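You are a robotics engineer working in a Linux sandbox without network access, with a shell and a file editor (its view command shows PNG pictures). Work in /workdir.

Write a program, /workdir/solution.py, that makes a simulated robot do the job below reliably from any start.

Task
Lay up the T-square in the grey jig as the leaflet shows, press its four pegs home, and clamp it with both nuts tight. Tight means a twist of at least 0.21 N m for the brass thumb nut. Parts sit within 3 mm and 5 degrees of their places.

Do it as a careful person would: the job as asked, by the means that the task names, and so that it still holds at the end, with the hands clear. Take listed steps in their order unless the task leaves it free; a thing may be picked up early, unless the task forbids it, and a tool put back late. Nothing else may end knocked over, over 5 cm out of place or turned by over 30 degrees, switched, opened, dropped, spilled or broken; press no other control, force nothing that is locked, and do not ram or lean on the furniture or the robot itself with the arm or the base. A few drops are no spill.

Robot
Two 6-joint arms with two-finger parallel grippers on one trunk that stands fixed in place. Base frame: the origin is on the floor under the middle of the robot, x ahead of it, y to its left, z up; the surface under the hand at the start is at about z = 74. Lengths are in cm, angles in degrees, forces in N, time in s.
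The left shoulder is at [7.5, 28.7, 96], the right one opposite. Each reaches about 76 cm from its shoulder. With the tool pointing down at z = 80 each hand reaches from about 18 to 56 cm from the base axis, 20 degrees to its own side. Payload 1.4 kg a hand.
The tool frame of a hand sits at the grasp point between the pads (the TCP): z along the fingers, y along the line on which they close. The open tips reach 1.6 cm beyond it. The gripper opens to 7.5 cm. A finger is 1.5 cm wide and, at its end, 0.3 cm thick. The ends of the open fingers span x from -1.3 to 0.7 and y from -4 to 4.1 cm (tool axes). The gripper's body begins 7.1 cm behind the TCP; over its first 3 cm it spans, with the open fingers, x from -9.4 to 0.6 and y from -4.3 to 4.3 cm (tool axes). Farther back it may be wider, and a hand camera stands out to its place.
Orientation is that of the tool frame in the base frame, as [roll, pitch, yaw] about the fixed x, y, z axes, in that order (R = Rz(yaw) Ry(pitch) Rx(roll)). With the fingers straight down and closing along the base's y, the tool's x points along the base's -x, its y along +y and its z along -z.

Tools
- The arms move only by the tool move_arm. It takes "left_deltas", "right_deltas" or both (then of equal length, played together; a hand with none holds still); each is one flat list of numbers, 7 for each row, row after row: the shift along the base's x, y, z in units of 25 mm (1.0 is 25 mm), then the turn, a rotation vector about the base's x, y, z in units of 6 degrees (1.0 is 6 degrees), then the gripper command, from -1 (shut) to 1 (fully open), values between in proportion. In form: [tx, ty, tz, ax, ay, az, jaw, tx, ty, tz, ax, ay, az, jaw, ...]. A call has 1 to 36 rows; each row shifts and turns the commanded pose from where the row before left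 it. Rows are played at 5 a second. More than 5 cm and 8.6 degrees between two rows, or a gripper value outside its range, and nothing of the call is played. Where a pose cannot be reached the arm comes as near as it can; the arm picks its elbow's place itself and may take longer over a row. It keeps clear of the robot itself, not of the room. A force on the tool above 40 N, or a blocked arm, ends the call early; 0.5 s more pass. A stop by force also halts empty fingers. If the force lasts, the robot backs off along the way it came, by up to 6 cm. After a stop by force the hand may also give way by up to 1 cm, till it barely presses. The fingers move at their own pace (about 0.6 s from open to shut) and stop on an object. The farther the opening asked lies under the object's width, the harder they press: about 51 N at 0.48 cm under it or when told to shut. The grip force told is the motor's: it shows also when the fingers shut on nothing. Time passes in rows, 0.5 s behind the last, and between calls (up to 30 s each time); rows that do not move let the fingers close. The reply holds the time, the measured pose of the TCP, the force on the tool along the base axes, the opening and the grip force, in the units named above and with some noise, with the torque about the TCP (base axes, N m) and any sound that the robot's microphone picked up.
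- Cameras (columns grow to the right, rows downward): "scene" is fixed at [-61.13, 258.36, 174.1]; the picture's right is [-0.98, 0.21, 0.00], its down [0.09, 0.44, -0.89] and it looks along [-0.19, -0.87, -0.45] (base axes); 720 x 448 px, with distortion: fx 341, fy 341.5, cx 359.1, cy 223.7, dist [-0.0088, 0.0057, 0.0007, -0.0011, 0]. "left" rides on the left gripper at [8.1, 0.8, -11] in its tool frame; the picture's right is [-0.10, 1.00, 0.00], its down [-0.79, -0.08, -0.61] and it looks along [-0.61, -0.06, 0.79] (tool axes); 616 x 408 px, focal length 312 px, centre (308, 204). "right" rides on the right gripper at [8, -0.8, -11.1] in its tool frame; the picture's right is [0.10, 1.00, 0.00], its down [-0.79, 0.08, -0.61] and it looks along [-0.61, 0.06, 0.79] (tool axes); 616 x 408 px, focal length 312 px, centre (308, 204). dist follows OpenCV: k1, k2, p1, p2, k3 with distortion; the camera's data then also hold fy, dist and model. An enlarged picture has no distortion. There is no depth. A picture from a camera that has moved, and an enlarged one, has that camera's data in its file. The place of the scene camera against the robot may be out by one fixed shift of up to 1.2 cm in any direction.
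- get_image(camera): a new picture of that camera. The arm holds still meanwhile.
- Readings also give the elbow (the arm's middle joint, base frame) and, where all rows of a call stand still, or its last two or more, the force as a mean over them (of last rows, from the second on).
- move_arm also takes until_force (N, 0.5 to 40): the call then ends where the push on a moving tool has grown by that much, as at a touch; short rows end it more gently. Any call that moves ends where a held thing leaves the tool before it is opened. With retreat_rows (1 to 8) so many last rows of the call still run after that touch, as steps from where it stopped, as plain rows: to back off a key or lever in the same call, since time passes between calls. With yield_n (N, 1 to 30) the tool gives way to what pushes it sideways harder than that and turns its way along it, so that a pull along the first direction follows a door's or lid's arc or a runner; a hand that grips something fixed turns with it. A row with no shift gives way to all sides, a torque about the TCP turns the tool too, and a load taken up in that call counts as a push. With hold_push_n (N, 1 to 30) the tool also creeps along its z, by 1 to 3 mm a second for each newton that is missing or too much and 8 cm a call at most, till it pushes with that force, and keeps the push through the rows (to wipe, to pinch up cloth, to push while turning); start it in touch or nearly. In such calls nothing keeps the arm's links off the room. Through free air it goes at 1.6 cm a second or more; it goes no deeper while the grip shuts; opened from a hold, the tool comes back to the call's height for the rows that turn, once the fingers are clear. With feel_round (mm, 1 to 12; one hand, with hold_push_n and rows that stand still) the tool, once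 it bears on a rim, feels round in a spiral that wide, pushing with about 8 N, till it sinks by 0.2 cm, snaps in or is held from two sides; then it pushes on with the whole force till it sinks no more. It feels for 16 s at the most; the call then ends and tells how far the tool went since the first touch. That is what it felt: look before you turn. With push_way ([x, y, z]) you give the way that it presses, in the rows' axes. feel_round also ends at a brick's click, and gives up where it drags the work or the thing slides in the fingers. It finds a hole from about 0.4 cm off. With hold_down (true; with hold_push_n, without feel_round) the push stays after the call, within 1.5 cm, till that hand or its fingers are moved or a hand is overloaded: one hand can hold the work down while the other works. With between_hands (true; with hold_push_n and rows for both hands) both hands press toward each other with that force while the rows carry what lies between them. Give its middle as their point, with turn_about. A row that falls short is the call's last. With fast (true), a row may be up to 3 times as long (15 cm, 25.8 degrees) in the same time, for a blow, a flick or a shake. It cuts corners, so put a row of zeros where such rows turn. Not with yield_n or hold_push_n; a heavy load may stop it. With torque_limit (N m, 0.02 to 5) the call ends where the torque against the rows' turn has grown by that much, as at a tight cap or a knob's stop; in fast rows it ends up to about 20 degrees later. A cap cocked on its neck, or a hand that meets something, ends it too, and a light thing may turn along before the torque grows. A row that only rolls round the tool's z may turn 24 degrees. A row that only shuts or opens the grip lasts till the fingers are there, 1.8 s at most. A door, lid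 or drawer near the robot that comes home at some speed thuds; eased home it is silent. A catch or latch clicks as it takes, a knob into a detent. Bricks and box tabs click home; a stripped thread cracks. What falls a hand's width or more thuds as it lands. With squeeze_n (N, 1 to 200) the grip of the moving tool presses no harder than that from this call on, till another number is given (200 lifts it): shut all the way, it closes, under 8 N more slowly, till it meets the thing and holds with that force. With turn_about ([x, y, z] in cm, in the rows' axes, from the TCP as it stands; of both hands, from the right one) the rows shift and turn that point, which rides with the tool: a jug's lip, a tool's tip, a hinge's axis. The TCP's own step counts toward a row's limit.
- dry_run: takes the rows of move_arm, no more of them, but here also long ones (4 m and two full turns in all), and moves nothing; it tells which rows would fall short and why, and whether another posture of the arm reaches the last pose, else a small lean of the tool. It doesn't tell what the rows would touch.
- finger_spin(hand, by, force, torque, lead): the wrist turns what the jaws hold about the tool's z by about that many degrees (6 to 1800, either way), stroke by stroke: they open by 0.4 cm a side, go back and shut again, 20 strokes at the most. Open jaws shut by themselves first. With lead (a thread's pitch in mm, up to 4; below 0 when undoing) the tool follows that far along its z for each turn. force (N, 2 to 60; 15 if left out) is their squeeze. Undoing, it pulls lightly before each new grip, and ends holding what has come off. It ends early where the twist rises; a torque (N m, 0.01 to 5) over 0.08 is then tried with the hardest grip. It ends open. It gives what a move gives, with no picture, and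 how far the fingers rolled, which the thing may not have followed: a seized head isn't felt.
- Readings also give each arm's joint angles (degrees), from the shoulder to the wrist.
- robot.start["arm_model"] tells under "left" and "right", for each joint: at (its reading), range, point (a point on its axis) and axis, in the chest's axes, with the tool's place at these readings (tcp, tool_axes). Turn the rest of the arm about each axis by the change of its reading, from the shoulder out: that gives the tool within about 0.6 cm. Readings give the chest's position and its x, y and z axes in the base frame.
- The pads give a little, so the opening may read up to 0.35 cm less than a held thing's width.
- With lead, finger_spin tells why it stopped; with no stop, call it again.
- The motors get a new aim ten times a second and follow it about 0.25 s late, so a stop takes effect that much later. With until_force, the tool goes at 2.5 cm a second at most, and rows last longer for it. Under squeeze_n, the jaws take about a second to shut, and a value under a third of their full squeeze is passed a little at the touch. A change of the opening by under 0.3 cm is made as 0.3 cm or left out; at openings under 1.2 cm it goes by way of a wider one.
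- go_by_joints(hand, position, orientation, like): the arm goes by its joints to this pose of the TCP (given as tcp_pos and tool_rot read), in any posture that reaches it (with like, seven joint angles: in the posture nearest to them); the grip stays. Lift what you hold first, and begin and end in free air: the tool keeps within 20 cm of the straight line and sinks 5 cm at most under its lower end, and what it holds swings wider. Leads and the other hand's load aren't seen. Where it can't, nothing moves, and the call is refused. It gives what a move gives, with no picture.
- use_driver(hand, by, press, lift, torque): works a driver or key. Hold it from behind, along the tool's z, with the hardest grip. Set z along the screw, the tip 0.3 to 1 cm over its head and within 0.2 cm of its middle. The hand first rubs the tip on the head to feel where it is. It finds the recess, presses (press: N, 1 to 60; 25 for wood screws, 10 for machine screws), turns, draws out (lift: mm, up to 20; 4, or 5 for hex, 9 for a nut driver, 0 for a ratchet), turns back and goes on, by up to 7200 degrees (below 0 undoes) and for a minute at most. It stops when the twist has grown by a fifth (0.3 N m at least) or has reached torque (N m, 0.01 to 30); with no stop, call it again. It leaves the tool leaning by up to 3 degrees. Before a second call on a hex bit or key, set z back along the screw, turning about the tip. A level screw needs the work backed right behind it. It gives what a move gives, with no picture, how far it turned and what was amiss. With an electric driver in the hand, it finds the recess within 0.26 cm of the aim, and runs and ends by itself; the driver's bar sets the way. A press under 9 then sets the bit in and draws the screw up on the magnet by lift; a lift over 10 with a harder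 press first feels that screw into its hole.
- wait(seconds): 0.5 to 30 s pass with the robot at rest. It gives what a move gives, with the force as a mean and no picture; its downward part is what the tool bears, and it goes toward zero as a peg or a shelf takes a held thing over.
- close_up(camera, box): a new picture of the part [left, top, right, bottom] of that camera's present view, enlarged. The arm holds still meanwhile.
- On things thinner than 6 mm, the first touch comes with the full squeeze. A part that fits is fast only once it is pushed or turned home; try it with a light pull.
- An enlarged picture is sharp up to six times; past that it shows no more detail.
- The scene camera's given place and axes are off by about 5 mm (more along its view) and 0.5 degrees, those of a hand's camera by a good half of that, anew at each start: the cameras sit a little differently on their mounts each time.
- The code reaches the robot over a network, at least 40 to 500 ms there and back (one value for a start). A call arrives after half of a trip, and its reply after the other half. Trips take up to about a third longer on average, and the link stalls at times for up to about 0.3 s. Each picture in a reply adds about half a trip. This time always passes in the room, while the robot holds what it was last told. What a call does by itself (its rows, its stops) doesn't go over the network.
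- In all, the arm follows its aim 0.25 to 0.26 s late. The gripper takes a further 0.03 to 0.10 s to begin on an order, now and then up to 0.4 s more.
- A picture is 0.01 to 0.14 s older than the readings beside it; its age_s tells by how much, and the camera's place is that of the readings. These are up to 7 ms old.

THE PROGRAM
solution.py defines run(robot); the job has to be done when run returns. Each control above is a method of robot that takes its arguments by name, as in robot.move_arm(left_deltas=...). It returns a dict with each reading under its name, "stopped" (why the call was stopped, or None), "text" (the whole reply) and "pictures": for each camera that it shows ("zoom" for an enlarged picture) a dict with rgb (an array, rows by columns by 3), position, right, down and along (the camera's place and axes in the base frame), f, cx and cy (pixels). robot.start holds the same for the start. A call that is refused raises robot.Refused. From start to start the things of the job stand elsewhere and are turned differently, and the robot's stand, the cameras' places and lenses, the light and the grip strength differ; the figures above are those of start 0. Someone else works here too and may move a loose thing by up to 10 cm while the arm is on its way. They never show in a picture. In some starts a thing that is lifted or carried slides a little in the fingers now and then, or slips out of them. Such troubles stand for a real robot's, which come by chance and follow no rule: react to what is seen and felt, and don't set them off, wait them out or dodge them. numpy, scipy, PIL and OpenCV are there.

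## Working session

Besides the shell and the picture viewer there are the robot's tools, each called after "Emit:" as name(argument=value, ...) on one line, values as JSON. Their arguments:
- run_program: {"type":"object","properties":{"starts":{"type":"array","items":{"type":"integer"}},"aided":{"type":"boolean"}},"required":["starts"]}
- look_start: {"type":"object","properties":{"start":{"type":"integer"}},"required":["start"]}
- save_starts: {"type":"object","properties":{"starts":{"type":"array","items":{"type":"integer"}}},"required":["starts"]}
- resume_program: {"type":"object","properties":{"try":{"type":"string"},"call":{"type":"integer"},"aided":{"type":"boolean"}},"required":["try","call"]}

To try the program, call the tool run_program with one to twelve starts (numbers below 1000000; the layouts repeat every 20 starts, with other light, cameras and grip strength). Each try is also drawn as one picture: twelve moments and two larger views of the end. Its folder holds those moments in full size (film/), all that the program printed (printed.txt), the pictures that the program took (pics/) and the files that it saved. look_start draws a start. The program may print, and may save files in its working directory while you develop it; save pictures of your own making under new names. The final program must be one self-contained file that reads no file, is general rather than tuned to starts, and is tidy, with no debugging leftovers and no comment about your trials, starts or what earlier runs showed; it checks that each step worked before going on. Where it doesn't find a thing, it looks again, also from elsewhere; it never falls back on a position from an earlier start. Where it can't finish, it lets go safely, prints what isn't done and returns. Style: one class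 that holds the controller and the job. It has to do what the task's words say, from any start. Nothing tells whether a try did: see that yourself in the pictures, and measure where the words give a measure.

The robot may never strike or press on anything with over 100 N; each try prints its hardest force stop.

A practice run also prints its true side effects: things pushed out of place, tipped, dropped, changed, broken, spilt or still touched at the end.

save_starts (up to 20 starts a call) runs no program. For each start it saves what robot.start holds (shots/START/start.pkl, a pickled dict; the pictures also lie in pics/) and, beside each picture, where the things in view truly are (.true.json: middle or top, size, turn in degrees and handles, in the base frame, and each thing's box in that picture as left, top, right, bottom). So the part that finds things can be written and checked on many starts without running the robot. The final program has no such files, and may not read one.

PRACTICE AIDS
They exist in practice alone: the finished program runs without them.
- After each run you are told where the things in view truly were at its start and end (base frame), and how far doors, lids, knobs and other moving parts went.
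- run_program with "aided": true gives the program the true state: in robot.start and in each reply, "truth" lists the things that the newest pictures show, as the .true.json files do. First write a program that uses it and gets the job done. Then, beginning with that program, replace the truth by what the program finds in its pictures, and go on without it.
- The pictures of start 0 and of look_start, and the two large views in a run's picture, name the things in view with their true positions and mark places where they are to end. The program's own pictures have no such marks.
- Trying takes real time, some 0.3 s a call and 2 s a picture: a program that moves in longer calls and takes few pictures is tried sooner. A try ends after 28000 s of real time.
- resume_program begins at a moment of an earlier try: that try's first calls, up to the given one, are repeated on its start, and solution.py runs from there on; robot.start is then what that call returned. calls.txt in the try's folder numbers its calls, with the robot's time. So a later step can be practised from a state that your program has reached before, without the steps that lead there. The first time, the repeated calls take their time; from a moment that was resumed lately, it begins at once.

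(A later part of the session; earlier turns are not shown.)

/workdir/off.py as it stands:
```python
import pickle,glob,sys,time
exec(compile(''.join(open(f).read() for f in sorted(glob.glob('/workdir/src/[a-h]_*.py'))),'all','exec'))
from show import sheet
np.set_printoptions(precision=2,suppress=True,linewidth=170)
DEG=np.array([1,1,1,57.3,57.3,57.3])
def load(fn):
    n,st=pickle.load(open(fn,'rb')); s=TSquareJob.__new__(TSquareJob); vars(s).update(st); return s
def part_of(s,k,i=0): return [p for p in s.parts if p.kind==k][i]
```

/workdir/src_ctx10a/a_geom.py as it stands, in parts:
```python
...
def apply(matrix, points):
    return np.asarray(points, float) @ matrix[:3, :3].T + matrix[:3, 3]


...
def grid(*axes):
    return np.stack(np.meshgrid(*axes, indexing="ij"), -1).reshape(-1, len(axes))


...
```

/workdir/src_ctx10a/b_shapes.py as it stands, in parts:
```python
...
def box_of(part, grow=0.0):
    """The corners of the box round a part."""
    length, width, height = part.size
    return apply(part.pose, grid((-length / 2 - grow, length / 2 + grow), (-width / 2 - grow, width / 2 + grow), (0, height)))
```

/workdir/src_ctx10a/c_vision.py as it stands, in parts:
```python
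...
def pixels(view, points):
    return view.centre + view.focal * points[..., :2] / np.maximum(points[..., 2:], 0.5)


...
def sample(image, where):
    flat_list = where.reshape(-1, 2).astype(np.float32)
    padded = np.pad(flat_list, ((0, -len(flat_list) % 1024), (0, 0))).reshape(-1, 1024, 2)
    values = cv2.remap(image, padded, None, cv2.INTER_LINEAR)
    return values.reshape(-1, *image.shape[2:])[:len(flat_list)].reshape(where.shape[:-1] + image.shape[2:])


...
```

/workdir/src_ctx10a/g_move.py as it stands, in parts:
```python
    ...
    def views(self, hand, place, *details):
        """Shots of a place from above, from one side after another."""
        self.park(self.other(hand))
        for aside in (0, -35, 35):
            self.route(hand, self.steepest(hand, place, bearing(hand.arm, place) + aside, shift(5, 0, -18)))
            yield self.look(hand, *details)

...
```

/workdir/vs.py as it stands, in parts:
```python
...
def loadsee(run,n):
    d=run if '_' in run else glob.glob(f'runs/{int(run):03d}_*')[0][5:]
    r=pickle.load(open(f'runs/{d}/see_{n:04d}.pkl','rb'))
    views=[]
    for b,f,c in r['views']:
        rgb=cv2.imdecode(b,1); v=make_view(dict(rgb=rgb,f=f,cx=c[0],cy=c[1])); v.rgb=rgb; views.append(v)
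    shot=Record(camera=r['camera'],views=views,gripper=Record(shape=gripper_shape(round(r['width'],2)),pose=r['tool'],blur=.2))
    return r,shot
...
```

View /workdir/v/a.png

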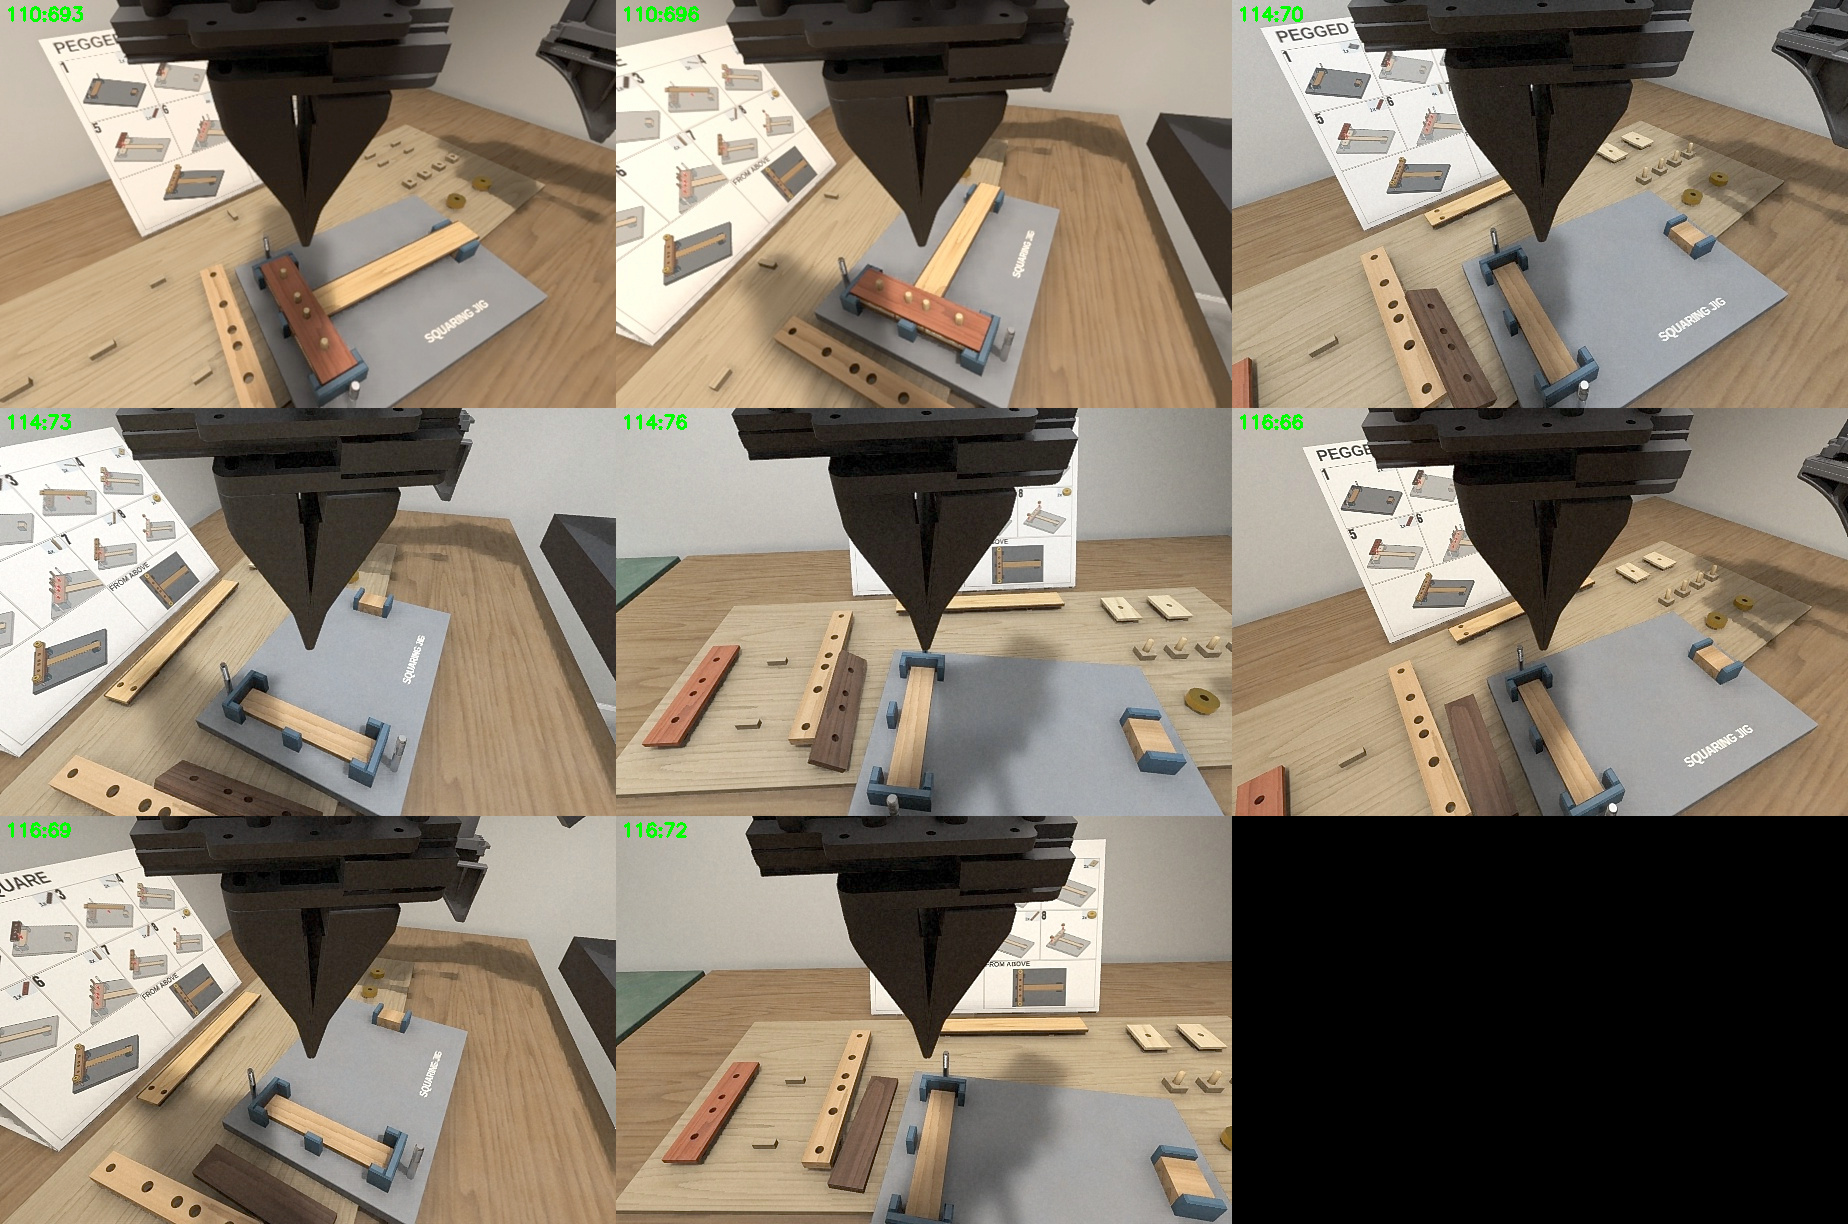

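View /workdir/v/b.png

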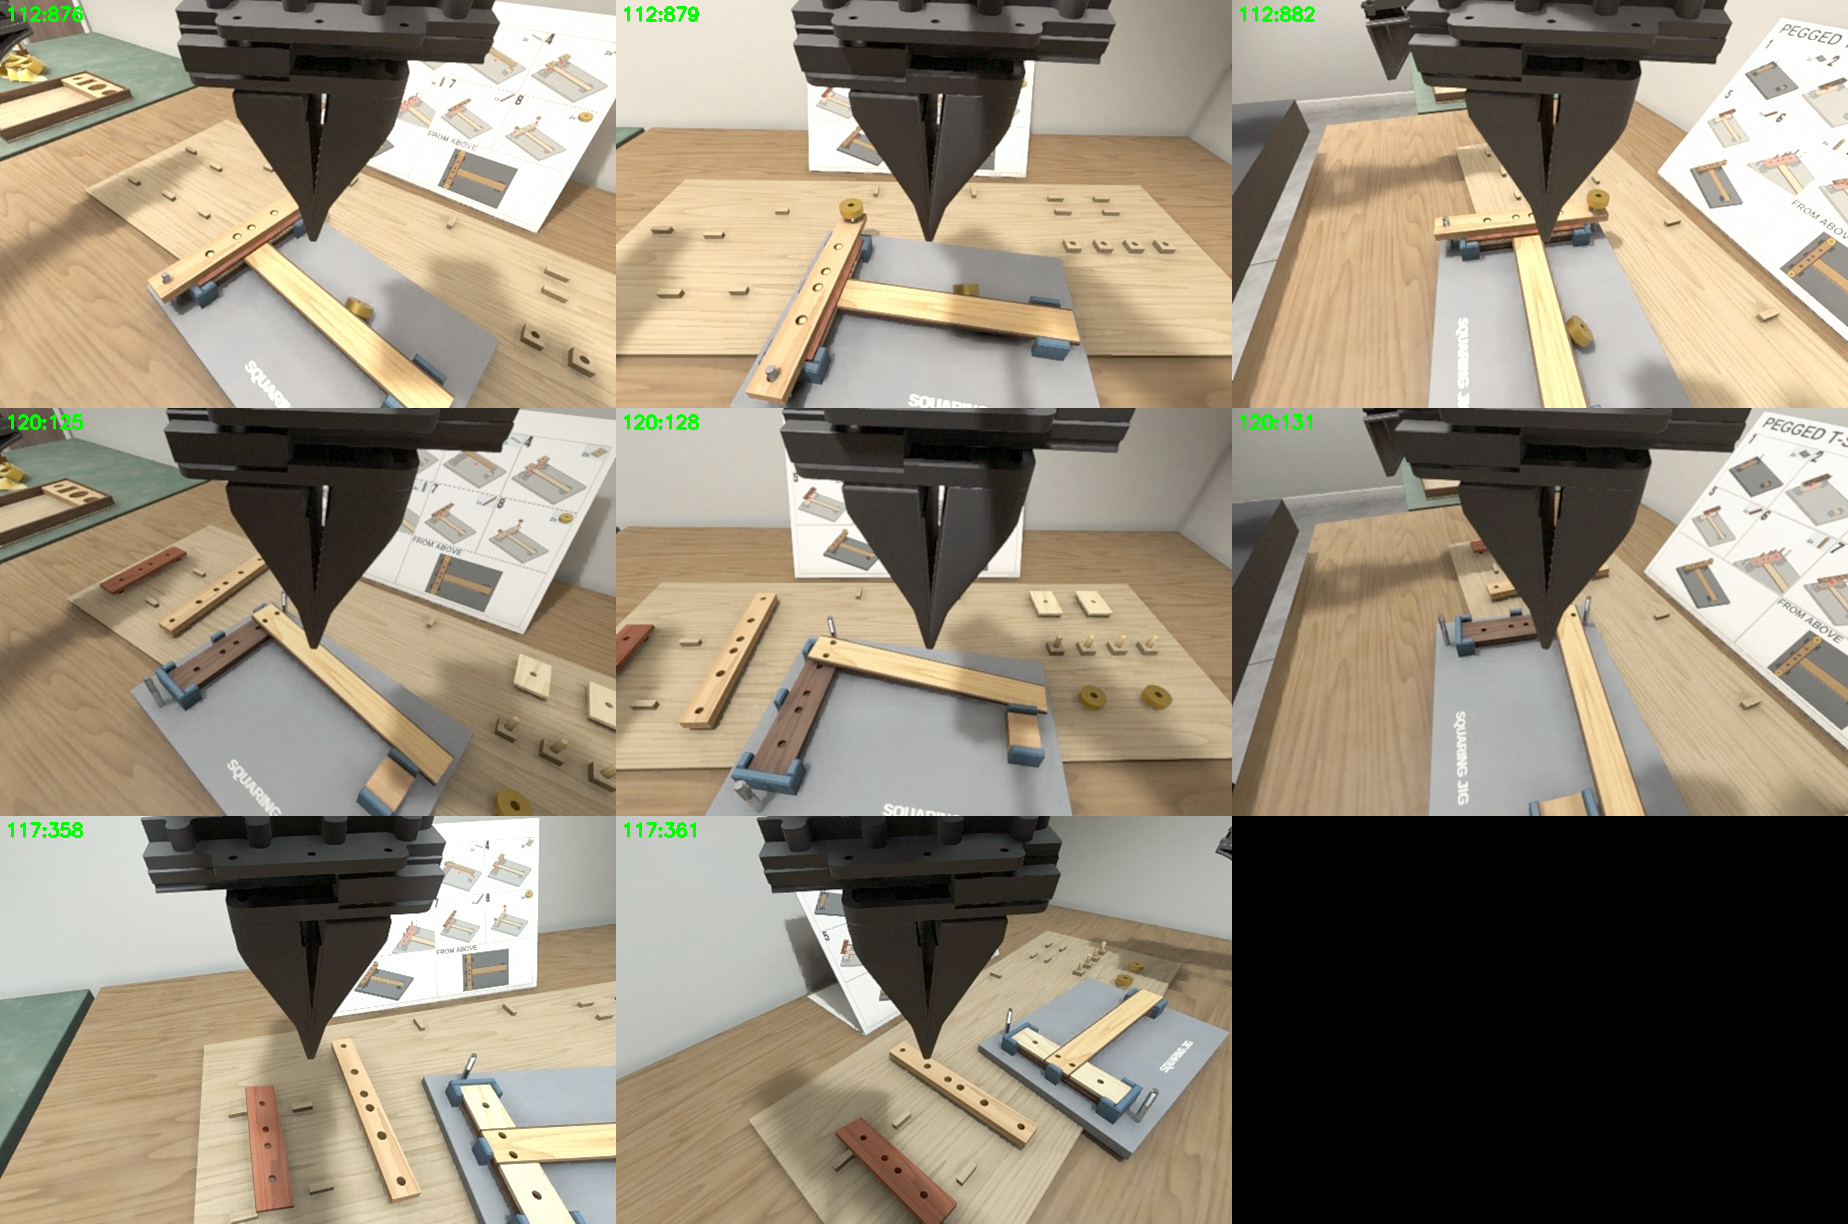

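```bash
cd /workdir; grep -H "\[stop\]" runs/0[3-6]*/log.txt | grep -v "torque" | cut -c1-220 | head -50; echo; grep -H "\[snd\]" runs/052*/log.txt | grep -vi "snap" | cut -c1-200 | head -20
```

```text
runs/037_start7/log.txt:   [stop] 861 stopped in row 6 (right hand): the held thing left the tool; the commanded pose is now the measured one
runs/040_start7/log.txt:   [stop] 926 stopped in row 3 (left hand): the held thing left the tool; the commanded pose is now the measured one
runs/048_start23/log.txt:   [stop] 137 stopped in row 7 (right hand): the held thing left the tool; the commanded pose is now the measured one
runs/048_start28/log.txt:   [stop] 103 stopped in row 8 (right hand): the arm was blocked; the commanded pose is now the measured one
runs/048_start28/log.txt:   [stop] 107 stopped in row 6 (right hand): the arm was blocked (hand on something outside); the commanded pose is now the measured one
runs/048_start28/log.txt:   [stop] 111 stopped in row 6 (right hand): the arm was blocked (hand on something outside); the commanded pose is now the measured one
runs/048_start28/log.txt:   [stop] 115 stopped in row 6 (right hand): the arm was blocked (hand on something outside); the commanded pose is now the measured one
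runs/048_start28/log.txt:   [stop] 119 stopped in row 6 (right hand): the arm was blocked (hand on something outside); the commanded pose is now the measured one
runs/048_start28/log.txt:   [stop] 123 stopped in row 6 (right hand): the arm was blocked (hand on something outside); the commanded pose is now the measured one
runs/050_start24/log.txt:   [stop] 232 stopped in row 7 (right hand): the arm was blocked (hand on something outside); the commanded pose is now the measured one
runs/050_start28/log.txt:   [stop] 151 stopped in row 6 (right hand): the arm was blocked; the commanded pose is now the measured one
runs/050_start28/log.txt:   [stop] 267 stopped in row 5 (right hand): the arm was blocked (hand on something outside); the commanded pose is now the measured one
runs/050_start29/log.txt:   [stop] 207 stopped in row 5 (right hand): the force on the tool passed its limit at 43 N (the readings are from after the stop); the commanded pose is now the measured one
runs/051_start21/log.txt:   [stop] 55 stopped in row 6 (left hand): the held thing left the tool; the commanded pose is now the measured one
runs/052_start43/log.txt:   [stop] 274 stopped in row 7 (left hand): the held thing left the tool; the commanded pose is now the measured one
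runs/052_start43/log.txt:   [stop] 645 stopped in row 8 (right hand): the held thing left the tool; the commanded pose is now the measured one
runs/052_start45/log.txt:   [stop] 268 stopped in row 5 (left hand): the held thing left the tool; the commanded pose is now the measured one
runs/052_start45/log.txt:   [stop] 286 stopped in row 7 (left hand): the held thing left the tool; the commanded pose is now the measured one
runs/060_start115/log.txt:   [stop] 945 stopped in row 9 (left hand): the held thing left the tool; the commanded pose is now the measured one
```

```bash
cd /workdir; for s in 110 111 112 113 114 115 116 117 118 119 120 121; do echo "=== $s"; grep "DROP\|  seek \|stray" runs/060_start$s/log.txt | awk '/stray/{c++; if(c>1) next} /DROP/{c=0} {print}' | grep -A1 DROP | grep -v "^--" | cut -c1-130; done; grep -n "others" src_052/g_*.py | head -20
```

```text
=== 110
DROP filler 0.48 [ 60.57 -15.85  80.38]
  seek filler [ 60.57 -15.82  80.31] -4.9 -> [ 62.39 -20.27  75.12] 177.2 0.0
DROP peg 0.27 [ 57.96 -35.75  81.72]
   stray 549 1.45 [ 60.93 -41.42  75.3 ] 168 90
DROP bar 0.92 [46.31  4.52 84.35]
  seek bar [46.31  4.55 84.31] -9.9 -> [49.9  11.53 74.59] 169.7 0.3
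=== 111
DROP dark cheek 0.66 [51.11 10.38 83.67]
  seek dark cheek [51.11 10.36 83.7 ] -6.5 -> [52.02 11.22 74.67] 172.5 0.3
=== 112
DROP dark cheek 0.44 [56.22 18.64 82.71]
  seek dark cheek [56.22 18.61 82.73] -2.4 -> [57.2  23.79 75.49] 6.1 0.3
DROP stem 0.29 [71.3  -6.68 84.09]
  seek stem [71.31 -6.73 84.07] 52.4 -> [70.52 -6.92 75.44] 54.7 0.2
DROP red cheek 0.18 [57.44 31.94 82.74]
  seek red cheek [57.45 31.94 82.7 ] 0.3 -> [56.3  32.   75.62] 0.2 0.1
DROP peg 0.8 [53.8  -1.91 80.83]
   stray 483 1.57 [55.3  -5.22 78.55] 0 0
DROP peg 0.22 [ 60.54 -34.76  82.37]
   stray 574 1.26 [ 62.34 -37.48  75.3 ] 0 90
DROP bar 0.28 [59.25 15.76 81.3 ]
  seek bar [59.25 15.81 81.28] 0.1 -> [58.75 15.81 75.57] 179.2 0.4
DROP nut 0.71 [47.62 -7.2  82.49]
=== 113
DROP peg 0.73 [54.82 -3.25 80.35]
   stray 463 1.33 [56.62 -7.1  78.55] 0 0
=== 114
DROP dark cheek 0.86 [47.8   3.36 82.78]
  seek dark cheek [47.8   3.37 82.8 ] -10.5 -> [50.84 12.44 76.48] 178.1 21.2
=== 115
DROP filler 0.31 [ 67.23 -22.38  81.45]
  seek filler [ 67.23 -22.38  81.42] 0.7 -> [ 68.34 -26.13  76.01] 3.2 0.1
DROP red cheek 0.43 [53.58 26.7  84.06]
  seek red cheek [53.61 26.66 84.17] -0.0 -> [54.33 30.6  74.78] 172.8 1.2
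DROP peg 0.31 [ 59.21 -16.76  78.72]
   stray 394 1.07 [ 61.93 -20.38  75.3 ] 24 90
DROP peg 0.34 [ 61.23 -25.97  83.26]
   stray 582 1.4 [ 63.04 -28.37  75.3 ] 36 90
DROP bar 0.29 [56.84 19.   81.91]
  seek bar [56.83 19.01 81.83] 3.0 -> [56.27 19.15 75.52] 3.2 0.3
=== 116
DROP dark cheek 0.81 [49.35  4.84 83.82]
  seek dark cheek [49.37  4.85 83.86] -10.0 -> [51.46  5.56 75.1 ] 169.4 0.1
=== 117
DROP dark cheek 0.3 [55.57 24.05 83.37]
  seek dark cheek [55.57 24.06 83.32] 0.7 -> [55.29 24.31 75.73] 0.9 0.2
DROP filler 0.57 [62.31 -9.   83.64]
  seek filler [62.32 -9.06 83.6 ] -5.1 -> [ 64.17 -12.3   74.95] 175.5 0.0
DROP red cheek 0.4 [55.17 24.74 83.44]
  seek red cheek [55.18 24.72 83.48] -1.8 -> [55.45 29.5  74.84] 1.5 15.1
=== 118
DROP dark cheek 0.22 [55.06 24.44 82.57]
  seek dark cheek [55.04 24.47 82.5 ] 0.6 -> [54.11 24.86 75.36] 0.9 0.2
DROP stem 0.37 [67.73 -5.29 84.11]
  seek stem [67.7  -5.25 84.05] 60.7 -> [68.94 -4.5  75.8 ] 60.5 2.1
DROP red cheek 0.56 [53.81 18.21 83.96]
  seek red cheek [53.82 18.2  83.99] -4.7 -> [54.67 22.09 75.13] 179.7 14.7
=== 119
DROP stem 0.48 [63.38 -5.68 84.37]
  seek stem [63.34 -5.63 84.3 ] 66.6 -> [65.67 -4.69 76.05] 60.8 0.6
DROP peg 0.96 [51.46  5.22 81.32]
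   stray 408 1.74 [51.48 -0.47 77.3 ] 36 90
DROP peg 0.89 [44.24  4.68 81.69]
   stray 654 0.91 [37.04  7.04 79.  ] 312 35
=== 120
DROP stem 0.86 [46.09 -9.33 83.17]
=== 121
DROP bar 0.71 [52.47  8.21 82.91]
  seek bar [52.47  8.22 82.86] -6.2 -> [54.45 10.36 74.9 ] 172.9 0.3
19:        others = self.scene() + grippers
20:        points, along = map(np.vstack, zip(*[outline(thing, shot.camera[:3, 3], others) for thing in things]))
35:                move = align(coarse, things, others, pivot, spread, rounds, shift(*shifts[peak]))[0]
36:                move, met, _ = align(shots, things, others, pivot, spread, (2, 1.5, 1.5, 1, 1), move)
229:        """A shot from where the hand is, and then others from above."""
255:        others, expected, shots, guesses = [thing for thing in self.scene() if thing is not part], part.pose, [], []
261:            finds = sorted((search(shots, others, part, plane, area, 1)[0] for plane in planes), key=lambda one: -one[0])
```

```bash
cd /workdir; grep -H "MISHAP" runs/04[89]*/log.txt runs/05[0-2]*/log.txt | grep -i "where it was\|not found\|between the fingers" | cut -c1-200 | head -40; for f in 048_start23:137 051_start21:55 052_start43:274 052_start43:645 052_start45:268 052_start45:286; do d=${f%:*}; n=${f#*:}; echo "== $f"; grep -B3 -A14 "\[stop\] $n " runs/$d/log.txt | grep -v "   see \|search" | cut -c1-170 | head -8; done
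```

```text
runs/048_start22/log.txt:!! MISHAP 26 RuntimeError('a dark cheek was not found') ['find_things']
runs/048_start22/log.txt:!! MISHAP 129 RuntimeError('the stem was not found') ['lay_stem', 'g', 'rake', '_seek', 'seek']
runs/048_start22/log.txt:!! MISHAP 140 RuntimeError('the stem was not found') ['lay_stem', '_seek', 'seek']
runs/048_start22/log.txt:!! MISHAP 151 RuntimeError('the stem was not found') ['lay_stem', '_seek', 'seek']
runs/048_start22/log.txt:!! MISHAP 162 RuntimeError('the stem was not found') ['lay_stem', '_seek', 'seek']
runs/048_start22/log.txt:!! MISHAP 173 RuntimeError('the stem was not found') ['lay_stem', '_seek', 'seek']
runs/050_start22/log.txt:!! MISHAP 26 RuntimeError('a dark cheek was not found') ['find_things']
runs/050_start24/log.txt:!! MISHAP 282 RuntimeError('the stem is not where it was') ['lay_stem', 'lay', 'fetch', 'g', 'pick', 'see_loose']
runs/050_start25/log.txt:!! MISHAP 162 RuntimeError('the stem is not between the fingers') ['lay_stem', 'lay', 'fetch', 'g', 'pick', 'grasp']
runs/050_start28/log.txt:!! MISHAP 148 RuntimeError('the stem is not between the fingers') ['lay_stem', 'lay', 'fetch', 'g', 'pick', 'grasp']
runs/050_start29/log.txt:!! MISHAP 160 RuntimeError('the stem is not between the fingers') ['lay_stem', 'lay', 'fetch', 'g', 'pick', 'grasp']
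runs/050_start29/log.txt:!! MISHAP 268 RuntimeError('the stem is not between the fingers') ['lay_stem', 'lay', 'fetch', 'g', 'pick', 'grasp']
runs/050_start29/log.txt:!! MISHAP 393 RuntimeError('the stem was not found') ['lay_stem', '_seek', 'seek']
runs/050_start31/log.txt:!! MISHAP 148 RuntimeError('the stem is not between the fingers') ['lay_stem', 'lay', 'fetch', 'g', 'pick', 'grasp']
runs/051_start27/log.txt:!! MISHAP 190 RuntimeError('the stem was not found') ['lay_stem', '_rake', 'g', 'rake', '_seek', 'seek']
runs/051_start27/log.txt:!! MISHAP 201 RuntimeError('the stem was not found') ['lay_stem', '_seek', 'seek']
runs/051_start27/log.txt:!! MISHAP 212 RuntimeError('the stem was not found') ['lay_stem', '_seek', 'seek']
runs/051_start27/log.txt:!! MISHAP 223 RuntimeError('the stem was not found') ['lay_stem', '_seek', 'seek']
runs/052_start41/log.txt:!! MISHAP 771 RuntimeError('the nut is not where it was') ['run_down', 'work_nut', 'see_nut', 'see_loose']
runs/052_start41/log.txt:!! MISHAP 827 RuntimeError('the jig was not found') ['clear_hands', 'regroup', 'seek_jig']
runs/052_start42/log.txt:!! MISHAP 698 RuntimeError('the nut is not where it was') ['run_down', 'work_nut', 'see_nut', 'see_loose']
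runs/052_start43/log.txt:!! MISHAP 848 RuntimeError('the nut is not where it was') ['run_down', 'work_nut', 'see_nut', 'see_loose']
runs/052_start44/log.txt:!! MISHAP 615 RuntimeError('the nut is not where it was') ['lay', 'fetch', 'g', 'pick', 'see_loose']
runs/052_start49/log.txt:!! MISHAP 355 RuntimeError('the jig is not where it was') ['lay_filler', 'lay', 'insert', 'g', 'line_up', 'see_work', 'see_jig', 'jig_move']
runs/052_start49/log.txt:!! MISHAP 422 RuntimeError('the jig is not where it was') ['return_jig', '_slide', 'g', 'slide_jig', 'see_jig', 'jig_move']
runs/052_start49/log.txt:!! MISHAP 451 RuntimeError('the jig is not where it was') ['return_jig', '_slide', 'g', 'slide_jig', 'see_jig', 'jig_move']
runs/052_start50/log.txt:!! MISHAP 880 RuntimeError('the nut is not between the fingers') ['run_down', 'work_nut']
== 048_start23:137
  grip stem 0.86 right [-13.     0.     0.05] 38 at [68.45 -6.53 75.57] 66
   [stop] 137 stopped in row 7 (right hand): the held thing left the tool; the commanded pose is now the measured one
!! MISHAP 138 RuntimeError('a move ended early: stopped in row 7 (right hand): the held thing left the tool; the commanded pose is now the measured one') ['lay_stem', 'la
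  seek stem [68.25 -6.66 78.06] 64.1 -> [68.87 -5.69 75.16] 63.1 0.2
  grip stem 0.8 right [-13.     0.     0.05] 38 at [68.87 -5.69 75.16] 63
  grip stem 0.8 right [-13.     0.     0.05] 38 at [68.87 -5.69 75.16] 63
  pick calls 144-158 22s
  line_up calls 158-172 19s 1.6215473471728483
== 051_start21:55
  pick calls 43-54 16s
   [stop] 55 stopped in row 6 (left hand): the held thing left the tool; the commanded pose is now the measured one
!! MISHAP 56 RuntimeError('a move ended early: stopped in row 6 (left hand): the held thing left the tool; the commanded pose is now the measured one') ['lay', 'insert', 
   lying 62 dark cheek 0.45 [54.42 23.81 75.43] 177.5 [-0.    0.12]
   lying 65 dark cheek 0.64 [54.32 23.79 75.43] 177.7 [ 0.02 -0.08]
  seek dark cheek [55.88 22.72 84.15] -0.7 -> [54.32 23.79 75.43] 177.7 0.1
  grip dark cheek 0.98 left [-3.5   0.    0.15] 10 at [54.32 23.79 75.43] -2
  pick calls 65-78 22s
== 052_start43:274
  pick calls 260-273 16s
   [stop] 274 stopped in row 7 (left hand): the held thing left the tool; the commanded pose is now the measured one
!! MISHAP 275 RuntimeError('a move ended early: stopped in row 7 (left hand): the held thing left the tool; the commanded pose is now the measured one') ['lay', 'insert',
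   lying 281 red cheek 0.66 [56.74 31.81 75.83] 179.6 [ 0.   -0.09]
  seek red cheek [56.98 28.76 84.32] -2.3 -> [56.74 31.81 75.83] 179.6 0.1
  grip red cheek 0.74 left [-3.    0.    0.04] 22 at [56.74 31.81 75.83] 0
  pick calls 281-292 13s
== 052_start43:645
  pick calls 633-644 12s
   [stop] 645 stopped in row 8 (right hand): the held thing left the tool; the commanded pose is now the measured one
!! MISHAP 646 RuntimeError('a move ended early: stopped in row 8 (right hand): the held thing left the tool; the commanded pose is now the measured one') ['lay', 'insert'
   lying 652 nut 0.71 [ 54.79 -23.75  76.09] 0.1 [ 0.01 -0.05]
  seek nut [ 57.24 -17.54  80.41] 12.4 -> [ 54.79 -23.75  76.09] 0.1 0.1
  grip nut 0.49 right [-0.3  0.   0.5] 34 at [ 54.79 -23.75  76.09] -60
  pick calls 652-663 13s
== 052_start45:268
  pick calls 253-267 18s
   [stop] 268 stopped in row 5 (left hand): the held thing left the tool; the commanded pose is now the measured one
!! MISHAP 269 RuntimeError('a move ended early: stopped in row 5 (left hand): the held thing left the tool; the commanded pose is now the measured one') ['lay', 'insert',
   lying 275 red cheek 0.51 [55.08 30.99 75.36] 162.4 [-0.12 -0.15]
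  seek red cheek [56.33 30.83 84.4 ] -0.3 -> [55.08 30.99 75.36] 162.4 0.2
  grip red cheek 0.74 left [-3.    0.    0.04] 22 at [55.08 30.99 75.36] -18
   [stop] 286 stopped in row 7 (left hand): the held thing left the tool; the commanded pose is now the measured one
!! MISHAP 287 RuntimeError('a move ended early: stopped in row 7 (left hand): the held thing left the tool; the commanded pose is now the measured one') ['lay', 'fetch', 
== 052_start45:286
  grip red cheek 0.74 left [-3.    0.    0.04] 22 at [55.08 30.99 75.36] -18
   [stop] 286 stopped in row 7 (left hand): the held thing left the tool; the commanded pose is now the measured one
!! MISHAP 287 RuntimeError('a move ended early: stopped in row 7 (left hand): the held thing left the tool; the commanded pose is now the measured one') ['lay', 'fetch', 
   lying 293 red cheek 0.62 [54.57 31.06 75.46] 157.6 [-0.23 -0.08]
  seek red cheek [54.7  30.92 77.81] -17.6 -> [54.57 31.06 75.46] 157.6 0.2
  grip red cheek 0.74 left [-3.    0.    0.04] 22 at [54.57 31.06 75.46] -22
  pick calls 293-304 15s
```

```bash
cd /workdir; cat > t44.py <<'E'
from vs import *
ims=[]
for st,n,ck in ((112,879,'01'),(110,693,'01'),(112,876,'01')):
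    s=load(f'runs/060_start{st}/ck_{ck}.pkl')
    r,shot=loadsee(f'060_start{st}',n)
    v=shot.views[0]
    xs=np.arange(42,80,.05); ys=np.arange(-45,40,.05)
    P=grid(xs,ys,[s.floor+.9]).reshape(len(xs),len(ys),3)
    im=sample(v.rgb.astype('float32'),pixels(v,apply(inv(shot.camera),P))).astype('uint8')[:,:,::-1].copy()
    for p in s.parts:
        c=box_of(p)[[0,2,6,4]]
        cv2.polylines(im,[np.c_[(c[:,1]+45)/.05,(c[:,0]-42)/.05].astype('int32')],True,(0,255,0),1)
    ims.append(im[::-1,::-1])
cv2.imwrite('v/a.png',np.vstack(ims[:2]))
E
python t44.py
```

```text
(no output)
```

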